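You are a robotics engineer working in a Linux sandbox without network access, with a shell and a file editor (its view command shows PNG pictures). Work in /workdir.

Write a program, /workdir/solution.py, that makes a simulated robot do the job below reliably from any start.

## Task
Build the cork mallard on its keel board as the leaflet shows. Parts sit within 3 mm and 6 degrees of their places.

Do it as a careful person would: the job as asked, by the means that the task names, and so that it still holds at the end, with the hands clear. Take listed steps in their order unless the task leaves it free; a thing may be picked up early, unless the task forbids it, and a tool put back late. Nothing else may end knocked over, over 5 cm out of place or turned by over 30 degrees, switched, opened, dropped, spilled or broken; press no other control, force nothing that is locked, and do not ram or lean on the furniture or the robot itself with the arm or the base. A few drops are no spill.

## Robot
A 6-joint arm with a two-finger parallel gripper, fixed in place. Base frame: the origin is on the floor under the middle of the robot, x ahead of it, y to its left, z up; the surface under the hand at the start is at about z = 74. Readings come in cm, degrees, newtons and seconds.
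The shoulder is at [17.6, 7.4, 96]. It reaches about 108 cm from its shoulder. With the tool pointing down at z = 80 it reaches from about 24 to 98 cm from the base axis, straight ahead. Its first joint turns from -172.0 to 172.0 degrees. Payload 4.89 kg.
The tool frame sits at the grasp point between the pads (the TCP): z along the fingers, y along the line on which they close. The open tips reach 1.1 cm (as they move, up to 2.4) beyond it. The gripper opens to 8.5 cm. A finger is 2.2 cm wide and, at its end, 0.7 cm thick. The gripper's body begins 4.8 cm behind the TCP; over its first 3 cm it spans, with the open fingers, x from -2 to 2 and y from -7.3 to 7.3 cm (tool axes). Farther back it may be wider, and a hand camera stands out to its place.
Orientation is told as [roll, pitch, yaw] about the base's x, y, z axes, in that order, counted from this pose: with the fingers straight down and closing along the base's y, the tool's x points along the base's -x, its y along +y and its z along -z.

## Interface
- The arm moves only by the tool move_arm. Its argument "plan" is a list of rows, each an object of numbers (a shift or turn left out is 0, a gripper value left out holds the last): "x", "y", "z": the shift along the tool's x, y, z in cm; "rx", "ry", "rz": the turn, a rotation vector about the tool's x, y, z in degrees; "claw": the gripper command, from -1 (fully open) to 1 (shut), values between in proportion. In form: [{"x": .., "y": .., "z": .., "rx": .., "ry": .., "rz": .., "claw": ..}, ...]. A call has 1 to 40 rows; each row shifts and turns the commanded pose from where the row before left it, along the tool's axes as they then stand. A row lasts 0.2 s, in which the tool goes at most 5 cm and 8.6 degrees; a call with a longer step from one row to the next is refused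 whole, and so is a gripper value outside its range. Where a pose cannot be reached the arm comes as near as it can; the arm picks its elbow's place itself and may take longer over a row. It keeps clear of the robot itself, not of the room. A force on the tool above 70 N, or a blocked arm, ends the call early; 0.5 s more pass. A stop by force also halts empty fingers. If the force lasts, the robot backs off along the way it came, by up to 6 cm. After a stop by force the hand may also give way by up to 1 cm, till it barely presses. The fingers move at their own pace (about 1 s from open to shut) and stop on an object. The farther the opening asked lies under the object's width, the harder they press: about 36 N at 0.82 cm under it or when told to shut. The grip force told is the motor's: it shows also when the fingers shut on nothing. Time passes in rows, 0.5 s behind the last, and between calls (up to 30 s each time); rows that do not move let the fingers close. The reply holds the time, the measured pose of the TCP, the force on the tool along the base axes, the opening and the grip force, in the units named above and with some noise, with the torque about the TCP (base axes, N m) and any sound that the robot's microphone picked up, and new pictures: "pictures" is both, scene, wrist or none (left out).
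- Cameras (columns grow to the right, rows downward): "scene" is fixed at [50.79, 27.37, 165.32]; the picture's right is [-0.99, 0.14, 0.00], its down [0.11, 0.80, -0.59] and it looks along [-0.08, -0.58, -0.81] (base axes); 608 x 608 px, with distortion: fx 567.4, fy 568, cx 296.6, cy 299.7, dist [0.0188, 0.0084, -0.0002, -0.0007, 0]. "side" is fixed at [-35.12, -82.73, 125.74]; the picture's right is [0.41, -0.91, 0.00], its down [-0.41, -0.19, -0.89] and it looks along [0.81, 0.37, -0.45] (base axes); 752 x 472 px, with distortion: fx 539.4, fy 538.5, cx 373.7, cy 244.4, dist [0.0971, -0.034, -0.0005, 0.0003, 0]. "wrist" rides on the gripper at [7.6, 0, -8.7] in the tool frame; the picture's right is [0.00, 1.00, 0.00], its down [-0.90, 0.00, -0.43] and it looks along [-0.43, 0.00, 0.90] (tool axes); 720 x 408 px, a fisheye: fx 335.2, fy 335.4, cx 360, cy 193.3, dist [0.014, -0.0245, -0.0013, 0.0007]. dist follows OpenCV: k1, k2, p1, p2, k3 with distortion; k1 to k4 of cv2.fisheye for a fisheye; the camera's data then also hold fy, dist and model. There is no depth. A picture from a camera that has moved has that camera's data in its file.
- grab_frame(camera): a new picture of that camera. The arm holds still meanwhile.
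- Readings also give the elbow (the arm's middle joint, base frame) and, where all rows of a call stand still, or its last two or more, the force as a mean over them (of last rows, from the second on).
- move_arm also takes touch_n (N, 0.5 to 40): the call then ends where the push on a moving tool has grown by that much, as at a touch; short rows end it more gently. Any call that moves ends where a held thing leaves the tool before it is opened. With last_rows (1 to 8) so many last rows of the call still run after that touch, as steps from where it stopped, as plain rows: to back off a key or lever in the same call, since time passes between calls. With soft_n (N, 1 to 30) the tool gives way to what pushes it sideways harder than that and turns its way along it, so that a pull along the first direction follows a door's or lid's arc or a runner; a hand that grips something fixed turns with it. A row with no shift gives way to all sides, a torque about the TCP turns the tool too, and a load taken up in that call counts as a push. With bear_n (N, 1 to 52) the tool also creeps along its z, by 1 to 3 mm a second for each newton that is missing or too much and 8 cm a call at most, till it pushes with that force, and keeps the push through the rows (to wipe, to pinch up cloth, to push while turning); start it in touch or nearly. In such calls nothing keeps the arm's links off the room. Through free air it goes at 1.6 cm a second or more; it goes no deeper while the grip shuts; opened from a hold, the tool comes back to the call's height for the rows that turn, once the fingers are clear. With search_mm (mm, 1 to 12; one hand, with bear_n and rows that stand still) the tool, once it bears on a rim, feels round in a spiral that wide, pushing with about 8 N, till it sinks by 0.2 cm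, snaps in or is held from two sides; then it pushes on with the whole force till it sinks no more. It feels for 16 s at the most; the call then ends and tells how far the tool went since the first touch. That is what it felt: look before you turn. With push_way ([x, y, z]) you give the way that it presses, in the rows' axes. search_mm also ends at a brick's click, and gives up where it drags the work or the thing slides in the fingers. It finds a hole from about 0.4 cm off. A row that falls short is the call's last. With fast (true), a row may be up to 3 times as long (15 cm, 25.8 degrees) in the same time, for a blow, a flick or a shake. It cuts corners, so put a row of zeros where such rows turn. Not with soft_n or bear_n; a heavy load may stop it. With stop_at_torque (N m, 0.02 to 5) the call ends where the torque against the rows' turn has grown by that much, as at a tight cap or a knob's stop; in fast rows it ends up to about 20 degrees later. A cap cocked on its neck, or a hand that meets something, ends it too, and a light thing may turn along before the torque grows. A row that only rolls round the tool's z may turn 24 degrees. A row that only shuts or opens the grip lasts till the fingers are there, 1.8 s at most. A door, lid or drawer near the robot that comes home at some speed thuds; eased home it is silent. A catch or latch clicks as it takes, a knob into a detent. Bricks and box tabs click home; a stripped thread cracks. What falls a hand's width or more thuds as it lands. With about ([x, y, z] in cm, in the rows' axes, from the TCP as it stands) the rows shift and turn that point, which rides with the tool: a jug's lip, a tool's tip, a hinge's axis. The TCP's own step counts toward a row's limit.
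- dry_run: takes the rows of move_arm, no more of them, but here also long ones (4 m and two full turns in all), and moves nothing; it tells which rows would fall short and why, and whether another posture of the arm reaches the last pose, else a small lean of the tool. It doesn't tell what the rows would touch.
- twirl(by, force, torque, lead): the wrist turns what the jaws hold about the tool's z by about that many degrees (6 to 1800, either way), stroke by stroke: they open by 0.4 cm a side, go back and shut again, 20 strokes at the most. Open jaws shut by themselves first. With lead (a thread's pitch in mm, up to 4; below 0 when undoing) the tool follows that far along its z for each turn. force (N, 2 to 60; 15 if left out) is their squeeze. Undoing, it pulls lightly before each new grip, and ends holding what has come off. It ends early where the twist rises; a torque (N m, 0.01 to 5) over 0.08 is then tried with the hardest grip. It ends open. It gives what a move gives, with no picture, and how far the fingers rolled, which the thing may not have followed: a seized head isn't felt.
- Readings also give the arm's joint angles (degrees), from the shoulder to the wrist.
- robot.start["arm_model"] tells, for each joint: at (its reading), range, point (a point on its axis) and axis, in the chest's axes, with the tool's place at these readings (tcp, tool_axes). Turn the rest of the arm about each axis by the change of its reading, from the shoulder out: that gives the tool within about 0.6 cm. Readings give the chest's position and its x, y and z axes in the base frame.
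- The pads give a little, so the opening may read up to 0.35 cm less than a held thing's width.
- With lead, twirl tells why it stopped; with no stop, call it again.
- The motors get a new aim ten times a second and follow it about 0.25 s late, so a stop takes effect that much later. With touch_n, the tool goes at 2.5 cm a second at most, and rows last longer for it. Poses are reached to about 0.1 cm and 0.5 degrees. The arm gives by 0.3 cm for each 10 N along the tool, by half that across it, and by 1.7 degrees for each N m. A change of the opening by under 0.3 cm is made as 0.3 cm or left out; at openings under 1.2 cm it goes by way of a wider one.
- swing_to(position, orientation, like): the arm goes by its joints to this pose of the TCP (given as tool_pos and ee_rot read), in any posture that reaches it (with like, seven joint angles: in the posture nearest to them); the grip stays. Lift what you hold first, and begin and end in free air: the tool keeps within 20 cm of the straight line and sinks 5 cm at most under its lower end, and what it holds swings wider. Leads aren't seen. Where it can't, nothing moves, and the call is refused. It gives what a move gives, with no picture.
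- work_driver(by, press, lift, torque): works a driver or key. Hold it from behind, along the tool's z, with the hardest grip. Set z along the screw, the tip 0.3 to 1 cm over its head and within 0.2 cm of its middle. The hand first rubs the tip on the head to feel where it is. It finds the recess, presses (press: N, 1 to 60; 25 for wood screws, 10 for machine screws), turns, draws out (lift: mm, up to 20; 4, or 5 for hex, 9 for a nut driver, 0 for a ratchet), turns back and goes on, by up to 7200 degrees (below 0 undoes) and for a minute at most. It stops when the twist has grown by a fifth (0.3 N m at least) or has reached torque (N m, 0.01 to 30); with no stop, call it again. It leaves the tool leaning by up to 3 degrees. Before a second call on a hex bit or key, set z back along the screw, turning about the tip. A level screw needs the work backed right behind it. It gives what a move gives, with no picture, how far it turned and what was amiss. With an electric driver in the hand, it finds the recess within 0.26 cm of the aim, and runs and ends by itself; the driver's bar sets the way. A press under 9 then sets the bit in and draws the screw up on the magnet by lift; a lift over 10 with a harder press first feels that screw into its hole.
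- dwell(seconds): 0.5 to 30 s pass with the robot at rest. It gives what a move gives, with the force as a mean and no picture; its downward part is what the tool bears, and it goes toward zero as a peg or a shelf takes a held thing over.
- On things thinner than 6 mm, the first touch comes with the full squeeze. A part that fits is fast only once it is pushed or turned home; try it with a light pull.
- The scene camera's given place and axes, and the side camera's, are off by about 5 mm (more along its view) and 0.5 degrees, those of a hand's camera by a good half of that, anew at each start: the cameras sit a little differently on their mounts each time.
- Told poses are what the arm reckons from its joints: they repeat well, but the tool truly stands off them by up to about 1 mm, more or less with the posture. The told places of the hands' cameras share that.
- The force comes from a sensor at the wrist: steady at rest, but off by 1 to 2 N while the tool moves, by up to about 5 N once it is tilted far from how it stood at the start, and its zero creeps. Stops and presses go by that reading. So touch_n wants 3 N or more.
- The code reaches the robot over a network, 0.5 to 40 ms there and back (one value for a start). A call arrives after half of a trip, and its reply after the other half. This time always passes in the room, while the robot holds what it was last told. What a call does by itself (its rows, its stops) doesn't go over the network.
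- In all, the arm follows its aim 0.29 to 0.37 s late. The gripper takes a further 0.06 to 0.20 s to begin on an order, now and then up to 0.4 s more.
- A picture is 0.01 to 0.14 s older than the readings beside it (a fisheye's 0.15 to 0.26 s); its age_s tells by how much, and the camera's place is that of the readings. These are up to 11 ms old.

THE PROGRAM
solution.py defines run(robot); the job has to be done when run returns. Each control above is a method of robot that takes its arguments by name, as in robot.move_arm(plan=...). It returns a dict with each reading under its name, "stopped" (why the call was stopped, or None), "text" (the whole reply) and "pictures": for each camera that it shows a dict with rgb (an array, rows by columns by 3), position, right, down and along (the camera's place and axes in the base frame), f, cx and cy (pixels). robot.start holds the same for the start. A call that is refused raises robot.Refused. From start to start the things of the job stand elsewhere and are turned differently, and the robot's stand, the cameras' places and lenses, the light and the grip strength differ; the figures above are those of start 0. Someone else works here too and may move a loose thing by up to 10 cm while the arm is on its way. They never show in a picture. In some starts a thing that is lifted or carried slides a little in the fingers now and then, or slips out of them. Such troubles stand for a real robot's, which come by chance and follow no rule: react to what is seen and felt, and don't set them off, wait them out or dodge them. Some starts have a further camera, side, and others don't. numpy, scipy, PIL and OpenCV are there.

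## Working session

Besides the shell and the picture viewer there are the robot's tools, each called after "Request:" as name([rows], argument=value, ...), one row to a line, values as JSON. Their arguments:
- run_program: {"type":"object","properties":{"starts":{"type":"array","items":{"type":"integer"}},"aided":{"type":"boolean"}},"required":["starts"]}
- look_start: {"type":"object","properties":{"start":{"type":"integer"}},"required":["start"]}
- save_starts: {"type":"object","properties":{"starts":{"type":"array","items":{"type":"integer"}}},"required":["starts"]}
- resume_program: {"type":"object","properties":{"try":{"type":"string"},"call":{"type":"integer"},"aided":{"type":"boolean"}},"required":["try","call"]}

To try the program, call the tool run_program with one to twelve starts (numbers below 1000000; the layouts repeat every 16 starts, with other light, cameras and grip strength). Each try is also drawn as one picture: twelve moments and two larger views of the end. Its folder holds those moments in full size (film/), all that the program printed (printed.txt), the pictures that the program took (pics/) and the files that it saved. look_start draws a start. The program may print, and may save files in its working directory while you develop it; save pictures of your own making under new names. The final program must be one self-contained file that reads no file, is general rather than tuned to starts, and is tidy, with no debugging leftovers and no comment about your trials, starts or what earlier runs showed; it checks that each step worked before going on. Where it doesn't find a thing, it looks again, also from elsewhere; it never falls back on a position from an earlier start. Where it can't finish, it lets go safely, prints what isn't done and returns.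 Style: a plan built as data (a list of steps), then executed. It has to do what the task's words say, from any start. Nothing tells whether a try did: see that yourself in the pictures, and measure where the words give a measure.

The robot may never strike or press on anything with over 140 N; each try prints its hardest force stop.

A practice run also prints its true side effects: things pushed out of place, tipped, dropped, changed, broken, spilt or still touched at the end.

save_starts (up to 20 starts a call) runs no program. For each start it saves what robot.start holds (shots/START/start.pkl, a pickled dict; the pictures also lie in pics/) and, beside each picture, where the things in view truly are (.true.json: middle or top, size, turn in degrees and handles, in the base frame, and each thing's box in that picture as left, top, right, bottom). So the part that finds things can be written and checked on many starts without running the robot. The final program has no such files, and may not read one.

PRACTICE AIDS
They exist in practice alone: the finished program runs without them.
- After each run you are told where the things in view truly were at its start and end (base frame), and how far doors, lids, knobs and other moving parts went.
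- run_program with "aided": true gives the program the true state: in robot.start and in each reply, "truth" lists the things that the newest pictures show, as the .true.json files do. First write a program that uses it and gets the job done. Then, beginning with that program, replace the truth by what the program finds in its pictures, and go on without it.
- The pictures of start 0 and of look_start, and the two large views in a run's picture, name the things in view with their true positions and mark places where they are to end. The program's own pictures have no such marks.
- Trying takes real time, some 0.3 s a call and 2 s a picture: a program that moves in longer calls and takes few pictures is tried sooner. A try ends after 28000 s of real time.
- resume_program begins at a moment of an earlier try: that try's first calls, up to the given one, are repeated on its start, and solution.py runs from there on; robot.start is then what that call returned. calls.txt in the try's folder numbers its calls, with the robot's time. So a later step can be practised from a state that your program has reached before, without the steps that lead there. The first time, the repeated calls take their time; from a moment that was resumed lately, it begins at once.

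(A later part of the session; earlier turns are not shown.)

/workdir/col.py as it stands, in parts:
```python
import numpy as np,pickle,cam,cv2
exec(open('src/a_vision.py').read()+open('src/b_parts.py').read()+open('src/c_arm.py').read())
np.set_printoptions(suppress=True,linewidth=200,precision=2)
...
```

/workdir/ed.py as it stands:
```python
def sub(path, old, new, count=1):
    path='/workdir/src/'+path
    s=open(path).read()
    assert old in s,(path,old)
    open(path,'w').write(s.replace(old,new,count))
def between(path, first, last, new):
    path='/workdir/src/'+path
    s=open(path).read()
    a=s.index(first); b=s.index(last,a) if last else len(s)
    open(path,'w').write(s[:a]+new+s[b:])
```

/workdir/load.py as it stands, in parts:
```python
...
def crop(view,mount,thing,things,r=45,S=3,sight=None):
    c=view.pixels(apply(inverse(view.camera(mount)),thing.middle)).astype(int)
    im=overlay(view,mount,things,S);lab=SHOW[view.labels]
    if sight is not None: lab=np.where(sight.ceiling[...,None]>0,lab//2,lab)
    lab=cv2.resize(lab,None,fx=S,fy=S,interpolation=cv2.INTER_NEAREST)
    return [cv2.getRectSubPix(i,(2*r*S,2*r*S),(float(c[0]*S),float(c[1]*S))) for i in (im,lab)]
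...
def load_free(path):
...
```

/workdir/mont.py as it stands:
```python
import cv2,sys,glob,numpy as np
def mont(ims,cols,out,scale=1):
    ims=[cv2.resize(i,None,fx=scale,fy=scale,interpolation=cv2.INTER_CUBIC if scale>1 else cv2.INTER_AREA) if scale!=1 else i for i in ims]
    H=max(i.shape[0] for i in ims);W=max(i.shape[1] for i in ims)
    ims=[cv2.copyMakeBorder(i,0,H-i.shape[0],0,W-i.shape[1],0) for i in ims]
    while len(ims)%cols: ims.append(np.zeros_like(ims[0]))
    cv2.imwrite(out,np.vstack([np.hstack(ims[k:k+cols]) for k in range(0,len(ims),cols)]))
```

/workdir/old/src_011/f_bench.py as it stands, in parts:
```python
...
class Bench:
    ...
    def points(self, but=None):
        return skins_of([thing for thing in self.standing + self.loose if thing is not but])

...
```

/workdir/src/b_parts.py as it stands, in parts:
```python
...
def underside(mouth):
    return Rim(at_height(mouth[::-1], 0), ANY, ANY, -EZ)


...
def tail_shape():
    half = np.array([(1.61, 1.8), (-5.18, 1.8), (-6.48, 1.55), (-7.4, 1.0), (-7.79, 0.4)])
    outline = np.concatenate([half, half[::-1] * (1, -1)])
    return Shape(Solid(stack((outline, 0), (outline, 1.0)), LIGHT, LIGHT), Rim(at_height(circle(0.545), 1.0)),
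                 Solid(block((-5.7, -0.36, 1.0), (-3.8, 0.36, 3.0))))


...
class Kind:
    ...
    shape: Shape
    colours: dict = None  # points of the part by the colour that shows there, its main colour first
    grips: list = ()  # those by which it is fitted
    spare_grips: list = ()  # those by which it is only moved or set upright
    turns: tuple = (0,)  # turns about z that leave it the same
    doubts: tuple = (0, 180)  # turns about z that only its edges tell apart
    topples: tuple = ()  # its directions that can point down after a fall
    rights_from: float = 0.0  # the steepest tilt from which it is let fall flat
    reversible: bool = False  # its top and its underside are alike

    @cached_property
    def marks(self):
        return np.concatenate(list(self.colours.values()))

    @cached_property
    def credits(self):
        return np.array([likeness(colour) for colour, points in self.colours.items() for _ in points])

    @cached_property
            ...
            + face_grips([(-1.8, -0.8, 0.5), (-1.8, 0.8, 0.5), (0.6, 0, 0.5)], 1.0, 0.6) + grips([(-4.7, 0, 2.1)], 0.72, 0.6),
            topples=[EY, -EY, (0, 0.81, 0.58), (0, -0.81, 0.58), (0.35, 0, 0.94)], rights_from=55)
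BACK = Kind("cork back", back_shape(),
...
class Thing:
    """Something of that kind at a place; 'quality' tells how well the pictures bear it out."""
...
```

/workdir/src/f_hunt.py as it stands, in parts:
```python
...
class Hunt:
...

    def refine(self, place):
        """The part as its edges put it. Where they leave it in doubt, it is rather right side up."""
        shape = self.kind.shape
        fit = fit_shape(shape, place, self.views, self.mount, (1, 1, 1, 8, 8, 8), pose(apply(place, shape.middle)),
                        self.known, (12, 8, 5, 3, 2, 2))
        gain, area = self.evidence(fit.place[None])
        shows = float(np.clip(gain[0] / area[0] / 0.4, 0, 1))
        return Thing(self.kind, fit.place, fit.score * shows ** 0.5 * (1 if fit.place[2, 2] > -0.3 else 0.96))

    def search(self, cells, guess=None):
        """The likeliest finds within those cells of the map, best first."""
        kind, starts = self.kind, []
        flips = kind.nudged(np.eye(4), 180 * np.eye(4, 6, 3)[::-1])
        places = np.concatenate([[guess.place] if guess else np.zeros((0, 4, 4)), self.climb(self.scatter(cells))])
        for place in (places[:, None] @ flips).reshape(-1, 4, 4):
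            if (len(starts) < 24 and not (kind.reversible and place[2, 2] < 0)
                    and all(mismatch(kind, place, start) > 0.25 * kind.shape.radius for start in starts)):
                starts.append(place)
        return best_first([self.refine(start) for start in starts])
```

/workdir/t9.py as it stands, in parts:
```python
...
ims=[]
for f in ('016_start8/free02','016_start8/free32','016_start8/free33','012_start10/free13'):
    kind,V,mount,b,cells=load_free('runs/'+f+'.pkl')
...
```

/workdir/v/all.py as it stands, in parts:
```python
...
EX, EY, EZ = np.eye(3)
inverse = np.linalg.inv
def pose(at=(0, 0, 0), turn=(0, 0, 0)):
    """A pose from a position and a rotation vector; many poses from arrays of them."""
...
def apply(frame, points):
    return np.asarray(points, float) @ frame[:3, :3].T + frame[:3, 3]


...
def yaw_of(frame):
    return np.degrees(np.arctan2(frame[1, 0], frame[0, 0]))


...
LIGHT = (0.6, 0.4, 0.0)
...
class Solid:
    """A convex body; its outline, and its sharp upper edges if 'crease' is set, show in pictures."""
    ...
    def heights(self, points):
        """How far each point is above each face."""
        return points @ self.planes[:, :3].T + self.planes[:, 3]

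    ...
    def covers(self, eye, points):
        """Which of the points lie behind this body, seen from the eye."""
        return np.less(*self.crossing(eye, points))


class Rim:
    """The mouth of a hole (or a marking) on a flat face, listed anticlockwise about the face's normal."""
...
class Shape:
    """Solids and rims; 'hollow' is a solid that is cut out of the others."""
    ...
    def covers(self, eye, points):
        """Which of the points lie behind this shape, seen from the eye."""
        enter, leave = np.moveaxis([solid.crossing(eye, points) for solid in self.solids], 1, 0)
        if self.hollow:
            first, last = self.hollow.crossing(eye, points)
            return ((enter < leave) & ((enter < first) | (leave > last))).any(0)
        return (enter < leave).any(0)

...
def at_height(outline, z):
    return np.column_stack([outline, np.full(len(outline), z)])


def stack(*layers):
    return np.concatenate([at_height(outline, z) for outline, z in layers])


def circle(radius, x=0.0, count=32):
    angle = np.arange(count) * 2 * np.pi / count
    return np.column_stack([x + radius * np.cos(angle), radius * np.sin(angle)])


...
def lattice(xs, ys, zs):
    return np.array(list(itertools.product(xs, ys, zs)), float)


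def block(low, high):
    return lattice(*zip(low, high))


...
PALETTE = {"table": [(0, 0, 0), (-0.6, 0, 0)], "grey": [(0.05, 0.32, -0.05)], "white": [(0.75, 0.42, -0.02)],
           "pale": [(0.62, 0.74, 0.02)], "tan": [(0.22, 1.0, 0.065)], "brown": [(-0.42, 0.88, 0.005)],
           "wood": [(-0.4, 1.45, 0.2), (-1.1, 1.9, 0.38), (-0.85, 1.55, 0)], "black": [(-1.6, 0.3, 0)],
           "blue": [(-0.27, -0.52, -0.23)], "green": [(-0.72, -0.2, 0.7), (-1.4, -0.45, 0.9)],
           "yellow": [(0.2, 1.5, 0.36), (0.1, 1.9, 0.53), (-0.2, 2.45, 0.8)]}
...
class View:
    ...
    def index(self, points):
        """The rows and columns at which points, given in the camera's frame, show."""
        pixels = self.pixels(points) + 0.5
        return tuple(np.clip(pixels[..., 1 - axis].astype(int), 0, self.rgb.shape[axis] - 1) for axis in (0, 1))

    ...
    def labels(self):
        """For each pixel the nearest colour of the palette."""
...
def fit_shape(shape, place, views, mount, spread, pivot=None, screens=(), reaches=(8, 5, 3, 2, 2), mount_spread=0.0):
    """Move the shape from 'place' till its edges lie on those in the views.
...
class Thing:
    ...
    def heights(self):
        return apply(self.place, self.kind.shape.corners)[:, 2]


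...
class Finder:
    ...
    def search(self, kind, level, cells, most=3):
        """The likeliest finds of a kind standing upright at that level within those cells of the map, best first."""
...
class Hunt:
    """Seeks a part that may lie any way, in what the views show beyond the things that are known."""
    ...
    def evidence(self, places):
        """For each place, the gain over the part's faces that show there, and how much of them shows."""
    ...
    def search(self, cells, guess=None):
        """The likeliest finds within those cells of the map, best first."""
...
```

```bash
cd /workdir && cat src/j_build.py; cat load.py h1.py mk.sh
```

```text
# ---------------------------------------------------------------- building

class Builder(Worker):
    """Carries out the steps of a plan."""

    TRIES = 20
    SLIDING = (0.05, 0.03, 0.12, 0.5, 1.5, 0.5)  # how freely a part shifts and turns in the fingers, in the tool's axes
    # Small shifts to try in turn where a hole doesn't take its pin; a part that is on one pin turns about it.
    NUDGES = [(0, 0), (0, 0), (-0.13, 0), (0, 0.13), (0, -0.13), (0.13, 0), (-0.18, 0.18), (0.18, -0.18),
              (-0.18, -0.18), (0.18, 0.18)]

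    def __init__(self, robot, plan):
        super().__init__(robot, [step.kind for step in plan])
        self.plan = plan
        self.failed = []
        self.duck_in_doubt = False

    @property
    def steps_left(self):
        return self.plan[len(self.plan) - len(self.bench.wanted):]

    def persist(self, name, action, tries=1):
        """Repeat an action till it runs through without trouble; False if it never does."""
        for _ in range(tries):
            try:
                action()
                return True
            except (Trouble, self.robot.Refused) as trouble:
                print(f"{name}: {trouble}")
        return False

    def carry_out(self):
        """Do the steps in their order, as far as they can be done, and leave the hand empty and clear."""
        tries = Counter()
        if self.persist("finding the kit", self.get_bearings, 3):
            while self.steps_left and tries[len(self.steps_left)] < self.TRIES:
                tries[len(self.steps_left)] += 1
                self.persist(self.steps_left[0].kind.name, self.try_next_step)
        if not self.persist("letting go", self.empty_hand, 3) and self.load:
            self.persist("letting go", self.lower_and_let_go)
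        self.persist("clearing away", self.stand_clear, 2)

    def chooser(self, step, *movable):
        return Chooser(self.arm, self.bench, step, movable, self.failed)

    def try_next_step(self):
        """Put right what the last try has left, and try the next step."""
        self.empty_hand()
        if self.duck_in_doubt:
            self.check_duck()
            self.duck_in_doubt = False
        self.fit(self.steps_left[0])

    def fit(self, step):
        """One try at a step, from finding the part to seeing it in its place."""
        part = self.locate(step)
        if not self.sits(part, step):
            grasp = self.chooser(step, part).fitting_grasp(part)
            if not grasp:
                self.lay_ready(step, part)
                raise Trouble("it had to be laid ready first")
            self.pick(grasp)
            self.insert(step)
            self.let_go()
            self.arm.set_opening(FULL_OPENING)
            seen = self.seek_at_seat(self.finder([self.arm.view()]), part.kind, self.nearest_seat(part, step))
            if not self.sits(seen, step):
                part.quality = 0.0
                raise Trouble("it isn't seen in its place")
            part.place = seen.place
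        seat = self.nearest_seat(part, step)
        part.place = seat @ flat(0, 0, 0, yaw_of(inverse(seat) @ part.place))
        self.bench.add_to_duck(part)
        print(f"{part.kind.name}: in its place")

    def seek_at_seat(self, finder, kind, seat):
        """The part as it shows at its seat: lying level there, unless the pictures clearly tell otherwise."""
        level = finder.refine(kind, seat, (0.15, 0.15, 0, 0, 0, 2))
        free = finder.refine(kind, level.place, (0.3, 0.3, 0.3, 2, 2, 3))
        return level if level.quality > 0.75 * free.quality else free

    def nearest_seat(self, part, step):
        return min(self.bench.seats(step), key=lambda seat: norm(turn_of(inverse(seat) @ part.place)))

    def sits(self, part, step):
        seat = self.nearest_seat(part, step)
        turn = turn_of(inverse(seat) @ part.place) * (1, 1, part.kind is not WEIGHT)
        return part.quality > 0.35 and norm(part.middle - apply(seat, part.kind.shape.middle)) < 0.28 and norm(turn) < 5

    # ---- finding the part

    def locate(self, step):
        """A part for the step, measured from close by; it may have been moved since it was last seen."""
        bench, kind = self.bench, step.kind
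        for _ in range(3):
            guess = bench.next_part(kind)
            if guess is None or guess.lost:
                guess = self.search_for(step, guess)
            if self.sits(guess, step):
                return guess
            guess.quality = 0.0
            chooser = self.chooser(step, guess)
            grasp = bench.stands_flat(guess) and (chooser.fitting_grasp(guess) or chooser.fetching_grasp(guess))
            if grasp:
                finder = self.finder([self.look_from(backed_off(grasp.tool, LOOK_BACK))])
                finds = finder.search(kind, bench.top, cells_near(guess.middle, 12), most=2)
                finds.append(finder.refine(kind, bench.set_flat(guess), (1, 1, 0, 0, 0, 8)))
            else:
                views = self.look_round(guess.middle, 7 + 0.6 * kind.shape.radius)
                finds = Hunt(kind, views, self.mount, bench).search(cells_near(guess.middle, 3 + kind.shape.radius), guess)
            finds = best_first(finds, 0.45)
            bench.take_in(finds)
            for part in finds:
                if part in bench.loose and norm(part.middle - guess.middle) < 2.5:
                    return part
        raise Trouble("it wasn't found where it seemed to be")

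    def search_for(self, step, lost):
        """Seek a part that may lie any way: round where it was lost, then over the whole table."""
        bench, kind = self.bench, step.kind
        for spots in [None] * bool(lost) + self.SURVEYS:
            if spots:
                views, cells = self.survey(bench.built[0].middle, spots), distances_from(bench.cells) < 5
            else:
                views, cells = self.look_round(bench.ground_below(lost.middle) + EZ, 18), cells_near(lost.middle, 25)
            self.take_stock(views, but=kind)
            seated = self.seek_at_seat(self.finder(views), kind, bench.seats(step)[0])
            bench.take_in(best_first([seated, *Hunt(kind, views, self.mount, bench).search(cells)], 0.3))
            part = bench.next_part(kind)
            if part and not part.lost:
                return next((thing for thing in bench.loose if thing.kind is kind and self.sits(thing, step)), part)
        raise Trouble("it wasn't found")

    # ---- taking and leaving

    def lay_ready(self, step, part):
        """Bring a part that can't be fitted from where it lies into the open, and more upright."""
        for movable in ([part], self.bench.loose):
            if grasp := self.chooser(step, *movable).fetching_grasp(part):
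                self.pick(grasp)
                self.empty_hand()
                return
        raise Trouble("there is no room to take it")

    def pick(self, grasp):
        arm, part = self.arm, grasp.load.part
        arm.set_opening(grasp.load.width + GRIP_PLAY)
        self.failed.append(grasp.tool)
        self.travel(backed_off(grasp.tool, APPROACH))
        arrived = self.move(grasp.tool, step=0.5, touch_n=6)
        if arrived:
            arm.set_opening(0)
        if not arrived or abs(arm.opening - grasp.load.width) > min(0.7, grasp.load.width / 2):
            part.quality = 0.0
            arm.set_opening(grasp.load.width + GRIP_PLAY)
            self.withdraw()
            raise Trouble("the fingers didn't close on it" if arrived else "the fingers met something")
        self.failed.pop()
        self.load = grasp.load._replace(hold=inverse(arm.tool) @ part.place, width=arm.opening)
        self.gauge_load()

    def load_view(self):
        view = self.arm.view()
        self.watch_load()
        return view

    def fit_load(self, view, spread, slide=(0, 0, 0), swing=0.0, **options):
        """Fit the load to the view, beginning with that slide and swing from where it is thought to be."""
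        load = self.load
        pivot = view.tool @ pose((0, 0, tip_reach(load.width) - load.depth))
        start = Thing(load.part.kind, pivot @ pose(slide, swing * EY) @ inverse(pivot) @ view.tool @ load.hold)
        screens = higher_than(start, self.bench.built)
        return fit_shape(start.kind.shape, start.place, [view], self.mount, spread, pivot, screens, **options)

    def gauge_load(self):
        """Measure the load as it was gripped. If it stands on the table its tilt is known, and that shows by how
        much later pictures of it will be off."""
        part, view = self.load.part, self.load_view()
        if self.bench.stands_flat(part):
            fit = fit_shape(part.kind.shape, part.place, [view], self.mount, (0.2, 0.2, 0, 0, 0, 3), pose(view.tool[:3, 3]))
            if fit.score > 0.5:
                self.load = self.load._replace(hold=inverse(view.tool) @ fit.place)
                self.load = self.load._replace(bias=inverse(fit.place) @ self.fit_load(view, self.SLIDING).place)
                return
        self.measure_load(view, (0.3, 0.3, 0.3, 4, 4, 4))

    def measure_load(self, view=None, spread=SLIDING):
        """See whether and how the load has slid in the fingers."""
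        view = view or self.load_view()
        fit = self.fit_load(view, spread)
        if fit.score < 0.6:
            others = [self.fit_load(view, spread, (x, 0, z), swing) for x, z in ((0, 0), (0, 0.4), (-0.4, 0), (0.4, 0))
                      for swing in (0, -5, 5, -11, 11)]
            fit = max([fit] + [other for other in others if other.score > fit.score + 0.08], key=lambda one: one.score)
        if fit.score < 0.35:
            raise Trouble("it can't be made out in the fingers")
        self.load = self.load._replace(hold=inverse(view.tool) @ fit.place @ inverse(self.load.bias))

    def let_go(self, distance=LOOK_BACK):
        load, self.load = self.load, None
        load.part.place = self.arm.tool @ load.hold
        self.arm.set_opening(self.arm.opening + RELEASE_PLAY)
        self.withdraw(distance)

    def empty_hand(self):
        """Put the load, if any, down on the table, as ready for its step as its hold allows."""
        if not self.load:
            return
        part = self.load.part
        landing = self.chooser(self.steps_left[0], part).landing(self.load)
        if not landing:
            self.lower_and_let_go()
            return
        self.failed.append(landing.tool)
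        self.travel(shifted(landing.tool, APPROACH * EZ))
        self.failed.pop()
        self.move(shifted(landing.tool, EZ), step=1.0, touch_n=6)
        self.move(landing.tool, step=0.25, touch_n=4)
        self.let_go(leeway(part.kind))
        if not self.bench.stands_flat(part):
            part.place, part.quality = landing.place, 0.0

    def lower_and_let_go(self):
        """Leave the load on whatever is below it."""
        part, arm = self.load.part, self.arm
        self.move(shifted(arm.aim, -EZ * max(self.room().height(arm.aim, arm.opening, self.load), 0)), step=0.3, touch_n=4)
        self.let_go()
        part.quality = 0.0

    def stand_clear(self):
        height = self.bench.top + self.SURVEY_HEIGHT - self.arm.aim[2, 3]
        self.travel(self.arm.within_reach(shifted(self.arm.aim, EZ * max(height, 0))))

    # ---- fitting

    def insert(self, step):
        """Ease the load onto its pins, one after the other, and on to its seat."""
        seat = self.nearest_seat(Thing(step.kind, self.held), step)
        first = step.holes[0]
        if not self.is_threaded(step, seat, first):
            seat = self.chooser(step, self.load.part).best_seat(self.load)
            if seat is None:
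                raise Trouble("it can't be fitted as it is held")
            self.travel(seat @ pose(-(first.mouth + HOVER) * step.way) @ inverse(self.load.hold))
            self.measure_load()
        try:
            for hole in step.holes:
                if not self.is_threaded(step, seat, hole):
                    seat = self.thread(step, seat, hole)
            self.push_home(step, seat)
        except Trouble:
            if self.load:
                self.duck_in_doubt = True
                self.advance(step, seat, first.at, first.mouth + HOVER, step=0.5)
            raise

    @property
    def held(self):
        return self.arm.tool @ self.load.hold

    def offset(self, step, seat, point):
        """How far that point of the load is from where it belongs: along its way, and across it."""
        miss = point - apply(inverse(seat) @ self.held, point)
        return miss @ step.way, norm(np.cross(miss, step.way))

    def is_threaded(self, step, seat, hole):
        along, across = self.offset(step, seat, hole.at)
        return -0.6 < along < hole.mouth - 0.3 and across < 0.5

    def advance(self, job, seat, point, distance, **options):
        """Move along the way till that point is so far from its seat; False if it touched something."""
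        way = seat[:3, :3] @ job.way
        return self.move(shifted(self.arm.aim, (self.offset(job, seat, point)[0] - distance) * way), **options)

    def line_up(self, step, seat, point):
        """Turn and shift the load across its way till it is in line with the seat; that point keeps its distance."""
        if not self.chooser(step, self.load.part).can_fit(self.load):
            raise Trouble("it has slid too far in the fingers")
        wanted = seat @ pose(-self.offset(step, seat, point)[0] * step.way)
        for _ in range(3):
            if (max(self.offset(step, seat, hole.at)[1] for hole in step.holes) < 0.06
                    and norm(turn_of(inverse(seat) @ self.held)) < 0.8):
                break
            self.move(wanted @ inverse(self.held) @ self.arm.aim, step=0.3, touch_n=6)

    def thread(self, step, seat, hole):
        """Get the hole just onto its pin; returns the seat as it was felt."""
        first = np.array(step.holes[0].at)
        for ahead, aside in self.NUDGES:
            if hole is step.holes[0]:
                tried = seat @ pose(ahead * np.cross(step.way, EY) + aside * EY)
            else:
                tried = seat @ pose(first, np.degrees(aside / max(norm(hole.at - first), 7)) * EZ) @ pose(-first)
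            self.advance(step, tried, hole.at, hole.mouth + 0.5, step=0.3, touch_n=6)
            self.line_up(step, tried, hole.at)
            self.advance(step, tried, hole.at, hole.mouth - 0.55, step=0.15, touch_n=5)
            self.measure_load()
            if self.is_threaded(step, tried, hole):
                return tried
        raise Trouble("it doesn't go onto its pin")

    def push_home(self, step, seat):
        """Push the threaded load on till it is felt to rest; it may hang on its pins at first."""
        point = np.mean([hole.at for hole in step.holes], 0)
        for _ in range(3):
            self.advance(step, seat, point, 0.35, step=0.3, touch_n=6)
            if self.advance(step, seat, point, -0.5, step=0.1, touch_n=4):
                raise Trouble("its seat isn't felt")
            self.measure_load()
            left = self.offset(step, seat, point)[0]
            if left < 0.22:
                return
            self.advance(step, seat, point, left + 0.2, step=0.3)
            self.line_up(step, seat, point)
        if left > 0.4:
            raise Trouble("it doesn't go home")


def run(robot):
    builder = Builder(robot, PLAN)
    builder.carry_out()
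    left = [step.kind.name for step in builder.steps_left]
    print("Not fitted: " + ", ".join(left) if left else "The mallard is built.")
import glob,pickle,time,os,sys
os.environ.setdefault('OMP_NUM_THREADS','1');os.environ.setdefault('OPENBLAS_NUM_THREADS','1')
exec(compile(''.join(open(f).read() for f in sorted(glob.glob('/workdir/src/[a-z]_*.py'))),'/workdir/v/all.py','exec'))
open('/workdir/v/all.py','w').write(''.join(open(f).read() for f in sorted(glob.glob('/workdir/src/[a-z]_*.py'))))
from mont import mont
np.set_printoptions(suppress=True,linewidth=220,precision=2)
KINDS={k.name:k for k in (KEEL,WEIGHT,TAN_RING,DARK_RING,NOTCHED_RING,TAIL,BACK,COLLAR,HEAD,BILL,LEAFLET)}
OFF={'tail board':(3.15,0),'mallard head':(-.7,0),'bill':(-1.3,0),'keel board':(-.15,0),'leaflet':(0,-9.6),'tan cork ring':(-.1,0),'dark cork ring':(-.1,0),'notched cork ring':(-.1,0),'cork back':(-.1,0)}
def true_things(lists):
    T={}
    for l in lists:
        for t in l: T[(t['name'],round(t['centre'][0]/2),round(t['centre'][1]/2))]=t
    out=[]
    for t in T.values():
        th=Thing(KINDS[t['name']],flat(*t['centre'][:2],78.2 if t['name']=='keel board' else 74,t['yaw'])@flat(*OFF.get(t['name'],(0,0)),0))
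        if not any(o.kind is th.kind and norm(o.middle-th.middle)<1 for o in out): out.append(th)
    return out
def err(th,T):
    c=[t for t in T if t.kind is th.kind]
    if not c: return (99,0)
    t=min(c,key=lambda t:norm(t.middle-th.middle))
    per=360/len(th.kind.turns) if th.kind is not WEIGHT else 1e-3
    return round(norm(t.middle-th.middle),2),round((yaw_of(th.place)-yaw_of(t.place)+per/2)%per-per/2,1)
def wview(r): return View(r['pictures']['wrist'],tool_pose(r),r['gripper_width'])
def overlay(view,mount,things,S=2,screens=()):
    im=cv2.resize(np.clip(view.rgb,0,255).astype(np.uint8)[:,:,::-1],None,fx=S,fy=S,interpolation=cv2.INTER_CUBIC)
    for t in things:
        m=match_edges(view,mount,t.kind.shape,t.place,3,screens)
        if m is None: continue
        for q,o,w in zip(m.pixels-m.offset[:,None]*m.outward,m.offset,m.weight):
            col=(0,0,255) if w<.1 else (0,255,0) if abs(o)<.7 else (255,0,255)
            cv2.circle(im,tuple(np.round(((q+.5)*S-.5)*16).astype(int)),int(9*S),col,-1,cv2.LINE_AA,4)
    return im
SHOW=np.array([(160,90,40),(255,0,255),(255,255,255),(170,230,255),(60,160,230),(20,50,110),(0,100,160),(0,0,0),(255,0,0),(0,200,0),(0,255,255),(90,90,90)],np.uint8)
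def crop(view,mount,thing,things,r=45,S=3,sight=None):
    c=view.pixels(apply(inverse(view.camera(mount)),thing.middle)).astype(int)
    im=overlay(view,mount,things,S);lab=SHOW[view.labels]
    if sight is not None: lab=np.where(sight.ceiling[...,None]>0,lab//2,lab)
    lab=cv2.resize(lab,None,fx=S,fy=S,interpolation=cv2.INTER_NEAREST)
    return [cv2.getRectSubPix(i,(2*r*S,2*r*S),(float(c[0]*S),float(c[1]*S))) for i in (im,lab)]
ALLK={k.name:k for k in (*KINDS.values(),CRADLE,STAND)}
def load_free(path):
    d=pickle.load(open(path,'rb'))
    V=[wview(r) for r in d['views']]
    b=Bench([]); b.top=d['top']
    un=lambda a:np.unpackbits(a)[:MAP.shape[0]*MAP.shape[1]].reshape(MAP.shape[:2])>0
    st=[Thing(ALLK[n],p) for n,p in d['standing']]
    b.leaflet=[t for t in st if t.kind is STAND]; b.built=[t for t in st if t.kind is not STAND]
    b.loose=[Thing(ALLK[n],p,q) for n,p,q in d['loose']]
    b.cells=un(d['table']) if 'table' in d else Finder(V,d['mount']).table_cells(b.top)
    return KINDS[d['kind']],V,d['mount'],b,un(d['cells'])
from load import *
ims=[]
for f in sys.argv[1:]:
    kind,V,mount,b,cells=load_free('runs/'+f+'.pkl')
    t=time.time();H=Hunt(kind,V,mount,b);t1=time.time()-t;r=H.search(cells)
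    print(f,kind.name,f'{t1:.1f} {time.time()-t:.1f}s')
    for a in r[:4]:
        g,ar=H.evidence(a.place[None]);print(f'   q{a.quality:.2f} g{g[0]:.0f}/{ar[0]:.0f} {a.middle} yaw{yaw_of(a.place):.0f} tilt{a.tilt:.0f} low{a.heights.min()-b.top:.1f}')
    for v,g in zip(V,H.gains):
        ims+=[overlay(v,mount,r[:1],1,H.known),cv2.cvtColor(np.clip(128+127*g,0,255).astype(np.uint8),cv2.COLOR_GRAY2BGR)]
mont(ims[:6],2,'v/m.png',1)
#!/bin/sh
cd /workdir && cat src/[a-z]_*.py "$@" > solution.py && python -c "import solution" && wc -l solution.py
```

```bash
cd /workdir && cat > t10.py <<'EOF'
from load import *
ims=[]
for f in ['016_start8/free02','016_start8/free32','016_start8/free33','012_start10/free13']:
    kind,V,mount,b,cells=load_free('runs/'+f+'.pkl')
    H=Hunt(kind,V,mount,b);r=H.search(cells)
    print(f,kind.name)
    for a in r[:5]:
        g,ar=H.evidence(a.place[None]);print(f'   q{a.quality:.2f} g{g[0]:.0f}/{ar[0]:.0f} {a.middle} yaw{yaw_of(a.place):.0f} tilt{a.tilt:.0f} low{a.heights.min()-b.top:.1f}')
        pts=lattice((-5.2,-4.75,-4.3),[0],(1.5,2.0,2.5))
        for v,cam in zip(V,H.cameras):
            eye=inverse(cam@a.place)[:3,3]
            cov=kind.shape.solids[0].covers(eye,pts)
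            lab=v.labels[v.index(apply(cam@a.place,pts))]
            print('        ',[('-' if c else ([*PALETTE,'unseen'])[l][:3]) for c,l in zip(cov,lab)])
    for v in V[:3]: ims+=crop(v,mount,r[0],r[:1],r=70,S=2)
mont(ims,6,'v/m.png',1)
EOF
timeout 500 python t10.py
```

```text
016_start8/free02 tail board
   q0.96 g106/115 [ 45.28 -32.34  76.76] yaw-67 tilt17 low-0.0
         ['whi', 'whi', 'whi', 'whi', 'whi', 'whi', 'whi', 'whi', 'whi']
         ['whi', 'whi', 'whi', 'whi', 'whi', 'whi', 'whi', 'whi', 'whi']
         ['whi', 'whi', 'whi', 'whi', 'whi', 'whi', 'whi', 'whi', 'whi']
   q0.96 g106/115 [ 45.28 -32.34  76.76] yaw-67 tilt17 low-0.0
         ['whi', 'whi', 'whi', 'whi', 'whi', 'whi', 'whi', 'whi', 'whi']
         ['whi', 'whi', 'whi', 'whi', 'whi', 'whi', 'whi', 'whi', 'whi']
         ['whi', 'whi', 'whi', 'whi', 'whi', 'whi', 'whi', 'whi', 'whi']
   q0.96 g106/115 [ 45.28 -32.34  76.76] yaw-67 tilt17 low-0.0
         ['whi', 'whi', 'whi', 'whi', 'whi', 'whi', 'whi', 'whi', 'whi']
         ['whi', 'whi', 'whi', 'whi', 'whi', 'whi', 'whi', 'whi', 'whi']
         ['whi', 'whi', 'whi', 'whi', 'whi', 'whi', 'whi', 'whi', 'whi']
   q0.68 g103/108 [ 45.04 -31.79  74.87] yaw-67 tilt163 low-0.3
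         ['-', '-', '-', '-', '-', '-', '-', '-', '-']
         ['-', '-', '-', '-', '-', '-', '-', '-', '-']
         ['-', '-', '-', '-', '-', '-', '-', '-', '-']
   q0.68 g103/108 [ 45.04 -31.79  74.87] yaw-67 tilt163 low-0.3
         ['-', '-', '-', '-', '-', '-', '-', '-', '-']
         ['-', '-', '-', '-', '-', '-', '-', '-', '-']
         ['-', '-', '-', '-', '-', '-', '-', '-', '-']
016_start8/free32 tail board
   q0.65 g99/105 [ 71.2  -33.06  75.  ] yaw-115 tilt130 low-0.2
         ['-', '-', 'bro', '-', '-', 'gre', '-', '-', 'gre']
         ['-', '-', '-', '-', '-', '-', '-', '-', '-']
         ['-', '-', '-', '-', '-', '-', '-', '-', '-']
   q0.44 g92/118 [ 70.27 -32.56  76.4 ] yaw-115 tilt25 low0.3
         ['whi', 'whi', 'whi', 'whi', 'whi', 'whi', 'whi', 'whi', 'whi']
         ['whi', 'whi', 'whi', 'whi', 'whi', 'whi', 'whi', 'whi', 'whi']
         ['whi', 'whi', 'whi', 'whi', 'whi', 'whi', 'whi', 'whi', 'whi']
   q0.35 g93/118 [ 70.82 -32.73  75.92] yaw-115 tilt4 low0.3
         ['whi', 'whi', 'whi', 'whi', 'whi', 'whi', 'whi', 'whi', 'whi']
         ['whi', 'whi', 'whi', 'whi', 'whi', 'whi', 'whi', 'whi', 'whi']
         ['whi', 'whi', 'whi', 'whi', 'whi', 'whi', 'whi', 'whi', 'whi']
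   q0.34 g86/102 [ 71.09 -33.27  75.04] yaw64 tilt130 low-0.2
         ['-', '-', 'gre', '-', '-', 'whi', '-', '-', 'gre']
         ['-', '-', '-', '-', '-', '-', '-', '-', '-']
         ['-', '-', '-', '-', '-', '-', '-', '-', '-']
   q0.28 g61/109 [ 70.48 -32.83  75.18] yaw-116 tilt165 low-0.4
         ['-', '-', '-', '-', '-', '-', '-', '-', '-']
         ['-', '-', '-', '-', '-', '-', '-', '-', '-']
         ['-', '-', '-', '-', '-', '-', '-', '-', '-']
016_start8/free33 tail board
   q0.82 g108/123 [ 72.87 -32.37  75.4 ] yaw179 tilt1 low-0.1
         ['bla', 'bla', 'bla', 'bla', 'bla', 'bla', 'bla', 'bla', 'bla']
         ['bro', 'bro', 'bla', 'bro', 'bro', 'bla', 'bro', 'bro', 'bro']
         ['bla', 'bla', 'bro', 'bla', 'bla', 'bla', 'bla', 'bla', 'bro']
   q0.82 g108/123 [ 72.87 -32.37  75.4 ] yaw179 tilt1 low-0.1
         ['bla', 'bla', 'bla', 'bla', 'bla', 'bla', 'bla', 'bla', 'bla']
         ['bro', 'bro', 'bla', 'bro', 'bro', 'bla', 'bro', 'bro', 'bro']
         ['bla', 'bla', 'bro', 'bla', 'bla', 'bla', 'bla', 'bla', 'bro']
   q0.62 g98/113 [ 72.86 -32.07  73.77] yaw179 tilt161 low-1.7
         ['-', '-', '-', '-', '-', '-', '-', '-', '-']
         ['-', '-', '-', '-', '-', '-', '-', '-', '-']
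         ['-', '-', '-', '-', '-', '-', '-', '-', '-']
   q0.59 g103/114 [ 72.88 -32.35  73.46] yaw179 tilt179 low-2.1
         ['-', '-', '-', '-', '-', '-', '-', '-', '-']
         ['-', '-', '-', '-', '-', '-', '-', '-', '-']
         ['-', '-', '-', '-', '-', '-', '-', '-', '-']
   q0.56 g104/114 [ 72.88 -32.26  73.47] yaw179 tilt174 low-2.0
         ['-', '-', '-', '-', '-', '-', '-', '-', '-']
         ['-', '-', '-', '-', '-', '-', '-', '-', '-']
         ['-', '-', '-', '-', '-', '-', '-', '-', '-']
012_start10/free13 tail board
   q0.85 g109/121 [ 85.49 -28.24  75.36] yaw-14 tilt3 low-0.1
         ['bla', 'bla', 'bla', 'bla', 'bla', 'bla', 'bla', 'bla', 'bla']
         ['bro', 'bla', 'bla', 'bro', 'bla', 'bla', 'bro', 'bro', 'bro']
         ['bla', 'bla', 'bro', 'bro', 'bro', 'bro', 'bro', 'bro', 'gre']
   q0.85 g109/121 [ 85.51 -28.22  75.36] yaw-13 tilt4 low-0.2
         ['bla', 'bla', 'bro', 'bla', 'bla', 'bla', 'bla', 'bla', 'bla']
         ['bro', 'bla', 'bla', 'bro', 'bla', 'bla', 'bro', 'bro', 'bro']
         ['bla', 'bla', 'gre', 'bro', 'bro', 'bro', 'bro', 'bro', 'gre']
   q0.85 g109/121 [ 85.49 -28.25  75.37] yaw-14 tilt2 low-0.1
         ['bla', 'bla', 'bla', 'bla', 'bla', 'bla', 'bla', 'bla', 'bla']
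         ['bla', 'bla', 'bla', 'bro', 'bla', 'bla', 'bro', 'bro', 'bro']
         ['bla', 'bla', 'bro', 'bro', 'bro', 'bro', 'bro', 'bro', 'gre']
   q0.85 g109/121 [ 85.49 -28.23  75.36] yaw-14 tilt3 low-0.1
         ['bla', 'bla', 'bla', 'bla', 'bla', 'bla', 'bla', 'bla', 'bla']
         ['bla', 'bla', 'bla', 'bro', 'bla', 'bla', 'bro', 'bro', 'bro']
         ['bla', 'bla', 'gre', 'bro', 'bro', 'bro', 'bro', 'bro', 'gre']
   q0.85 g109/121 [ 85.49 -28.23  75.36] yaw-13 tilt3 low-0.2
         ['bla', 'bla', 'bla', 'bla', 'bla', 'bla', 'bla', 'bla', 'bla']
         ['bla', 'bla', 'bla', 'bro', 'bla', 'bla', 'bro', 'bro', 'bro']
         ['bla', 'bla', 'gre', 'bro', 'bro', 'bro', 'bro', 'bro', 'gre']
```

View /workdir/v/m.png

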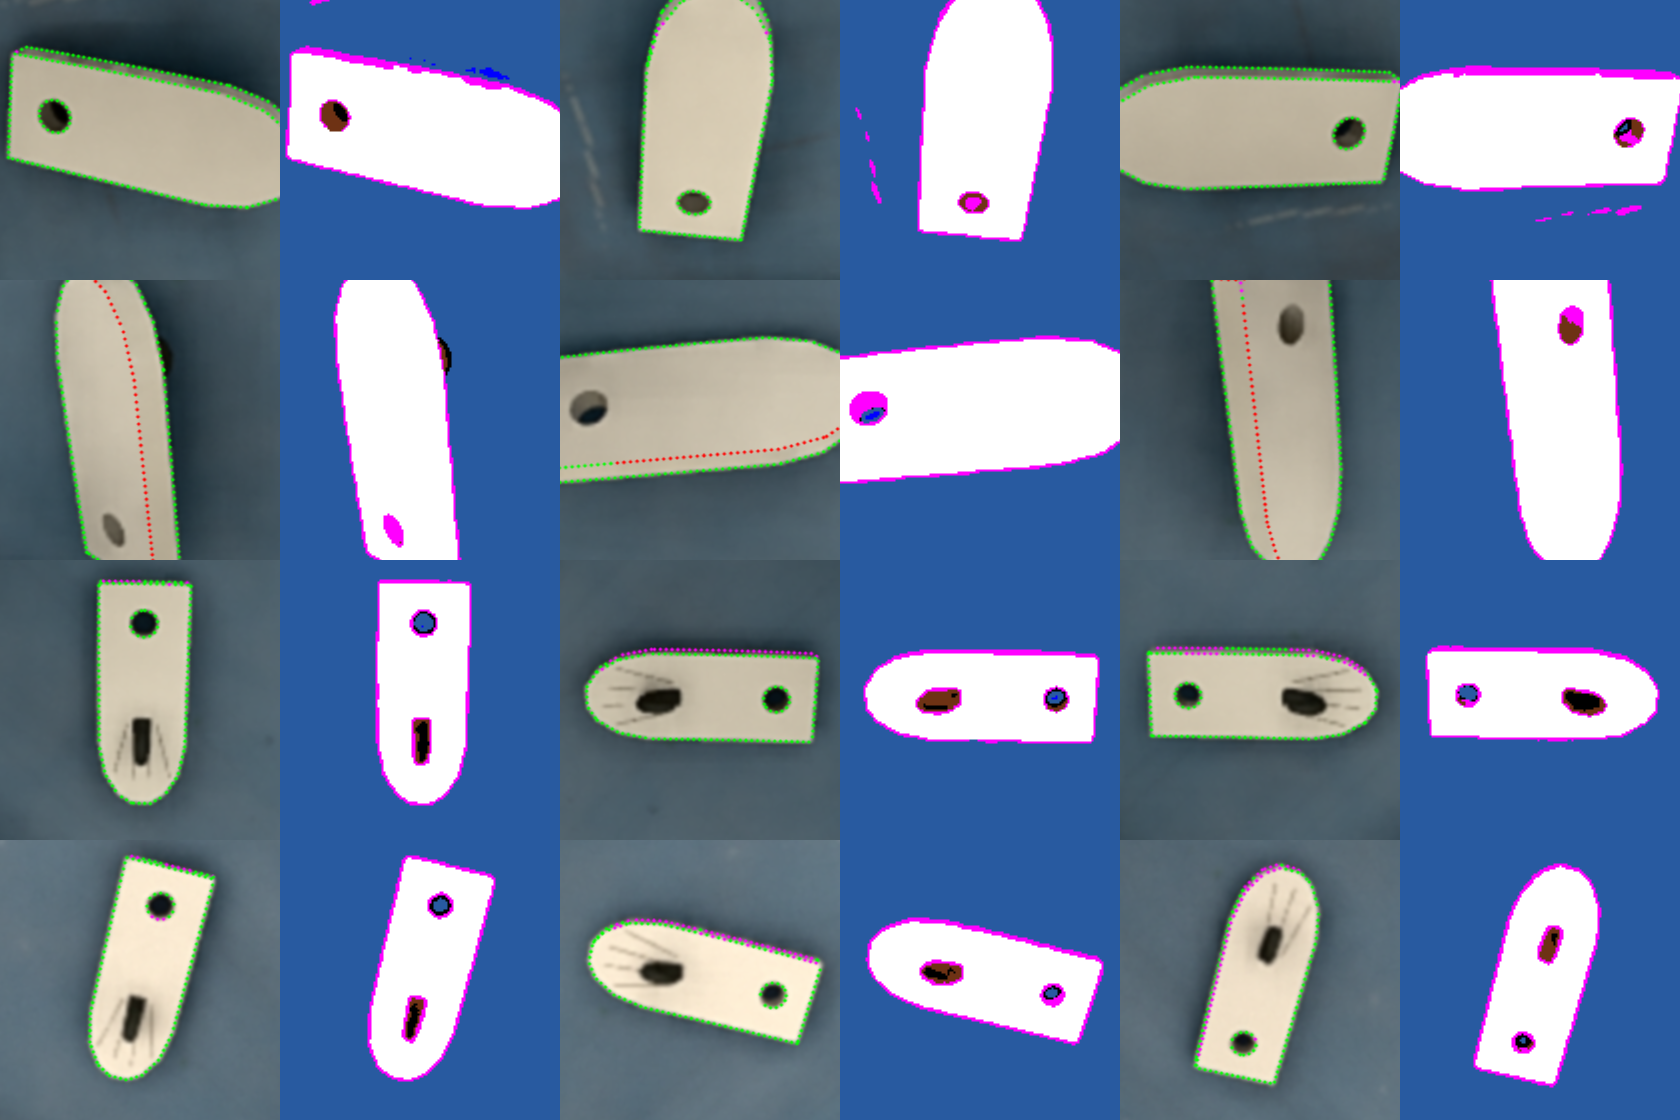

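```bash
cd /workdir && cp -r src old/src_016 && cat > p1.py <<'EOF'
from ed import *
sub('src/b_parts.py','''    return Shape(Solid(stack((outline, 0), (outline, 1.0)), LIGHT, LIGHT), Rim(at_height(circle(0.545), 1.0)),
                 Solid(block((-5.7, -0.36, 1.0), (-3.8, 0.36, 3.0))))''','''    return Shape(Solid(stack((outline, 0), (outline, 1.0)), LIGHT, LIGHT), Rim(at_height(circle(0.545), 1.0)),
                 underside(circle(0.545)), Solid(block((-5.7, -0.36, 1.0), (-3.8, 0.36, 3.0))))''')
sub('src/b_parts.py','''    reversible: bool = False  # its top and its underside are alike
''','''    reversible: bool = False  # its top and its underside are alike
    blot: tuple = ()  # points of a dark mark that tells its top from its underside
''')
sub('src/b_parts.py','''(0.35, 0, 0.94)], rights_from=55)''','''(0.35, 0, 0.94)], rights_from=55,
            blot=((-5.0, 0, 1.5), (-4.5, 0, 1.5), (-4.75, 0, 2.0)))''')
between('src/f_hunt.py','''    def refine(self, place):''','''    def search(''','''    def lacks_blot(self, place):
        """Whether the part's main colour shows in every view where, at that place, its dark mark should."""
        labels = [view.labels[view.index(camera @ place @ (*point, 1))] for point in self.kind.blot
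                  for view, camera in zip(self.views, self.cameras) if inverse(camera @ place)[2, 3] > point[2]]
        return bool(labels) and self.kind.credits[0, labels].min() > 0.5

    def refine(self, place):
        """The part as its edges put it. Where they leave it in doubt, it is rather right side up."""
        shape = self.kind.shape
        fit = fit_shape(shape, place, self.views, self.mount, (1, 1, 1, 8, 8, 8), pose(apply(place, shape.middle)),
                        self.known, (12, 8, 5, 3, 2, 2))
        gain, area = self.evidence(fit.place[None])
        shows = float(np.clip(gain[0] / area[0] / 0.4, 0, 1))
        odds = 0.5 if self.lacks_blot(fit.place) else 1 if fit.place[2, 2] > -0.3 else 0.96
        return Thing(self.kind, fit.place, fit.score * shows ** 0.5 * odds)

''')
EOF
cat ed.py; python p1.py && sed -i 's/view.index(camera @ place @ (\*point, 1))/view.index(apply(camera @ place, point))/' src/f_hunt.py && sed -n 60,95p src/f_hunt.py && timeout 500 python h1.py 016_start8/free02 016_start8/free32 016_start8/free33 012_start10/free13
```

```text
def sub(path, old, new, count=1):
    path='/workdir/src/'+path
    s=open(path).read()
    assert old in s,(path,old)
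    open(path,'w').write(s.replace(old,new,count))
def between(path, first, last, new):
    path='/workdir/src/'+path
    s=open(path).read()
    a=s.index(first); b=s.index(last,a) if last else len(s)
    open(path,'w').write(s[:a]+new+s[b:])Traceback (most recent call last):
  File "/workdir/p1.py", line 2, in <module>
    sub('src/b_parts.py','''    return Shape(Solid(stack((outline, 0), (outline, 1.0)), LIGHT, LIGHT), Rim(at_height(circle(0.545), 1.0)),
    ~~~^^^^^^^^^^^^^^^^^^^^^^^^^^^^^^^^^^^^^^^^^^^^^^^^^^^^^^^^^^^^^^^^^^^^^^^^^^^^^^^^^^^^^^^^^^^^^^^^^^^^^^^^^^^^^^^^^^^^^^^^^^^^^^^^^^^
                     Solid(block((-5.7, -0.36, 1.0), (-3.8, 0.36, 3.0))))''','''    return Shape(Solid(stack((outline, 0), (outline, 1.0)), LIGHT, LIGHT), Rim(at_height(circle(0.545), 1.0)),
                     ^^^^^^^^^^^^^^^^^^^^^^^^^^^^^^^^^^^^^^^^^^^^^^^^^^^^^^^^^^^^^^^^^^^^^^^^^^^^^^^^^^^^^^^^^^^^^^^^^^^^^^^^^^^^^^^^^^^^^^^^^^^^^^^^^^^^^^^^^^^^^^^^^^^^^^^^^^^^^^^^^^^^^^^^^
                     underside(circle(0.545)), Solid(block((-5.7, -0.36, 1.0), (-3.8, 0.36, 3.0))))''')
                     ^^^^^^^^^^^^^^^^^^^^^^^^^^^^^^^^^^^^^^^^^^^^^^^^^^^^^^^^^^^^^^^^^^^^^^^^^^^^^^^^^^
  File "/workdir/ed.py", line 3, in sub
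    s=open(path).read()
      ~~~~^^^^^^
FileNotFoundError: [Errno 2] No such file or directory: '/workdir/src/src/b_parts.py'
```

```bash
cd /workdir && sed -i "s#'src/#'#" p1.py && python p1.py && sed -i 's/view.index(camera @ place @ (\*point, 1))/view.index(apply(camera @ place, point))/' src/f_hunt.py && sed -n 66,95p src/f_hunt.py && timeout 500 python h1.py 016_start8/free02 016_start8/free32 016_start8/free33 012_start10/free13
```

```text
            for _ in range(2):
                nudges = self.chance.normal(size=(6, count, 6)) * share * scale
                copies = np.concatenate([places, self.above_table(self.kind.nudged(places, nudges).reshape(-1, 4, 4))])
                places = copies.reshape(7, count, 4, 4)[self.evidence(copies)[0].reshape(7, -1).argmax(0), np.arange(count)]
        return places[np.argsort(-self.evidence(places)[0])]

    def lacks_blot(self, place):
        """Whether the part's main colour shows in every view where, at that place, its dark mark should."""
        labels = [view.labels[view.index(apply(camera @ place, point))] for point in self.kind.blot
                  for view, camera in zip(self.views, self.cameras) if inverse(camera @ place)[2, 3] > point[2]]
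        return bool(labels) and self.kind.credits[0, labels].min() > 0.5

    def refine(self, place):
        """The part as its edges put it. Where they leave it in doubt, it is rather right side up."""
        shape = self.kind.shape
        fit = fit_shape(shape, place, self.views, self.mount, (1, 1, 1, 8, 8, 8), pose(apply(place, shape.middle)),
                        self.known, (12, 8, 5, 3, 2, 2))
        gain, area = self.evidence(fit.place[None])
        shows = float(np.clip(gain[0] / area[0] / 0.4, 0, 1))
        odds = 0.5 if self.lacks_blot(fit.place) else 1 if fit.place[2, 2] > -0.3 else 0.96
        return Thing(self.kind, fit.place, fit.score * shows ** 0.5 * odds)

    def search(self, cells, guess=None):
        """The likeliest finds within those cells of the map, best first."""
        kind, starts = self.kind, []
        flips = kind.nudged(np.eye(4), 180 * np.eye(4, 6, 3)[::-1])
        places = np.concatenate([[guess.place] if guess else np.zeros((0, 4, 4)), self.climb(self.scatter(cells))])
        for place in (places[:, None] @ flips).reshape(-1, 4, 4):
            if (len(starts) < 24 and not (kind.reversible and place[2, 2] < 0)
                    and all(mismatch(kind, place, start) > 0.25 * kind.shape.radius for start in starts)):
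016_start8/free02 tail board 0.3 3.1s
   q0.48 g106/115 [ 45.28 -32.34  76.76] yaw-67 tilt17 low-0.0
   q0.48 g106/115 [ 45.28 -32.34  76.76] yaw-67 tilt17 low-0.0
   q0.48 g106/115 [ 45.28 -32.34  76.76] yaw-67 tilt17 low-0.0
   q0.46 g97/115 [ 45.29 -32.36  76.76] yaw113 tilt17 low-0.0
016_start8/free32 tail board 0.2 2.6s
   q0.68 g99/105 [ 71.2  -33.06  75.  ] yaw-115 tilt130 low-0.2
   q0.31 g85/102 [ 71.1  -33.26  75.04] yaw64 tilt130 low-0.2
   q0.27 g62/110 [ 70.5  -32.84  75.17] yaw-117 tilt164 low-0.5
   q0.22 g92/118 [ 70.27 -32.56  76.4 ] yaw-115 tilt25 low0.3
016_start8/free33 tail board 0.2 2.4s
   q0.82 g108/123 [ 72.87 -32.37  75.4 ] yaw179 tilt1 low-0.1
   q0.82 g108/123 [ 72.87 -32.37  75.4 ] yaw179 tilt1 low-0.1
   q0.63 g102/113 [ 72.87 -32.16  73.58] yaw179 tilt168 low-2.0
   q0.59 g103/114 [ 72.88 -32.28  73.45] yaw178 tilt176 low-2.0
012_start10/free13 tail board 0.3 3.3s
   q0.85 g109/121 [ 85.49 -28.24  75.36] yaw-14 tilt3 low-0.1
   q0.85 g109/121 [ 85.51 -28.22  75.36] yaw-13 tilt4 low-0.2
   q0.85 g109/121 [ 85.49 -28.25  75.37] yaw-14 tilt2 low-0.1
   q0.85 g109/121 [ 85.49 -28.23  75.36] yaw-14 tilt3 low-0.1
```

```bash
cd /workdir && cat > p1.py <<'EOF'
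from ed import *
between('f_hunt.py','''    def refine(self, place):''','''    def search(''','''    def refine(self, place):
        """The part as its edges put it. Where they leave it in doubt, it is rather right side up."""
        def fit_from(start):
            return fit_shape(shape, start, self.views, self.mount, (1, 1, 1, 8, 8, 8), pose(apply(start, shape.middle)),
                             self.known, (12, 8, 5, 3, 2, 2))

        shape = self.kind.shape
        fit = fit_from(place)
        if self.lacks_blot(fit.place):
            fit = fit_from(fit.place @ pose(shape.solids[0].points.max(0) * EZ, 180 * EX))
        gain, area = self.evidence(fit.place[None])
        shows = float(np.clip(gain[0] / area[0] / 0.4, 0, 1))
        return Thing(self.kind, fit.place, fit.score * shows ** 0.5 * (1 if fit.place[2, 2] > -0.3 else 0.96))

''')
EOF
python p1.py; timeout 500 python h1.py 016_start8/free02 016_start8/free32 016_start8/free33 012_start10/free13; ls runs/016_start8/*.pkl | wc -l
```

```text
016_start8/free02 tail board 0.2 3.4s
   q0.70 g103/108 [ 45.05 -31.79  74.87] yaw-67 tilt163 low-0.3
   q0.70 g103/108 [ 45.05 -31.79  74.87] yaw-67 tilt163 low-0.3
   q0.70 g103/108 [ 45.05 -31.79  74.87] yaw-67 tilt163 low-0.3
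   q0.46 g97/115 [ 45.29 -32.36  76.76] yaw113 tilt17 low-0.0
016_start8/free32 tail board 0.2 3.3s
   q0.68 g99/105 [ 71.2  -33.06  75.  ] yaw-115 tilt130 low-0.2
   q0.68 g99/105 [ 71.2  -33.06  75.  ] yaw-115 tilt130 low-0.2
   q0.34 g83/109 [ 71.01 -32.75  73.87] yaw-115 tilt174 low-1.6
   q0.31 g85/102 [ 71.1  -33.26  75.04] yaw64 tilt130 low-0.2
016_start8/free33 tail board 0.3 2.8s
   q0.82 g108/123 [ 72.87 -32.37  75.4 ] yaw179 tilt1 low-0.1
   q0.82 g108/123 [ 72.87 -32.37  75.4 ] yaw179 tilt1 low-0.1
   q0.63 g102/113 [ 72.87 -32.16  73.58] yaw179 tilt168 low-2.0
   q0.59 g103/114 [ 72.88 -32.28  73.45] yaw178 tilt176 low-2.0
012_start10/free13 tail board 0.3 4.0s
   q0.85 g109/121 [ 85.49 -28.24  75.36] yaw-14 tilt3 low-0.1
   q0.85 g109/121 [ 85.51 -28.22  75.36] yaw-13 tilt4 low-0.2
   q0.85 g109/121 [ 85.49 -28.25  75.37] yaw-14 tilt2 low-0.1
   q0.85 g109/121 [ 85.49 -28.23  75.36] yaw-14 tilt3 low-0.1
33
```

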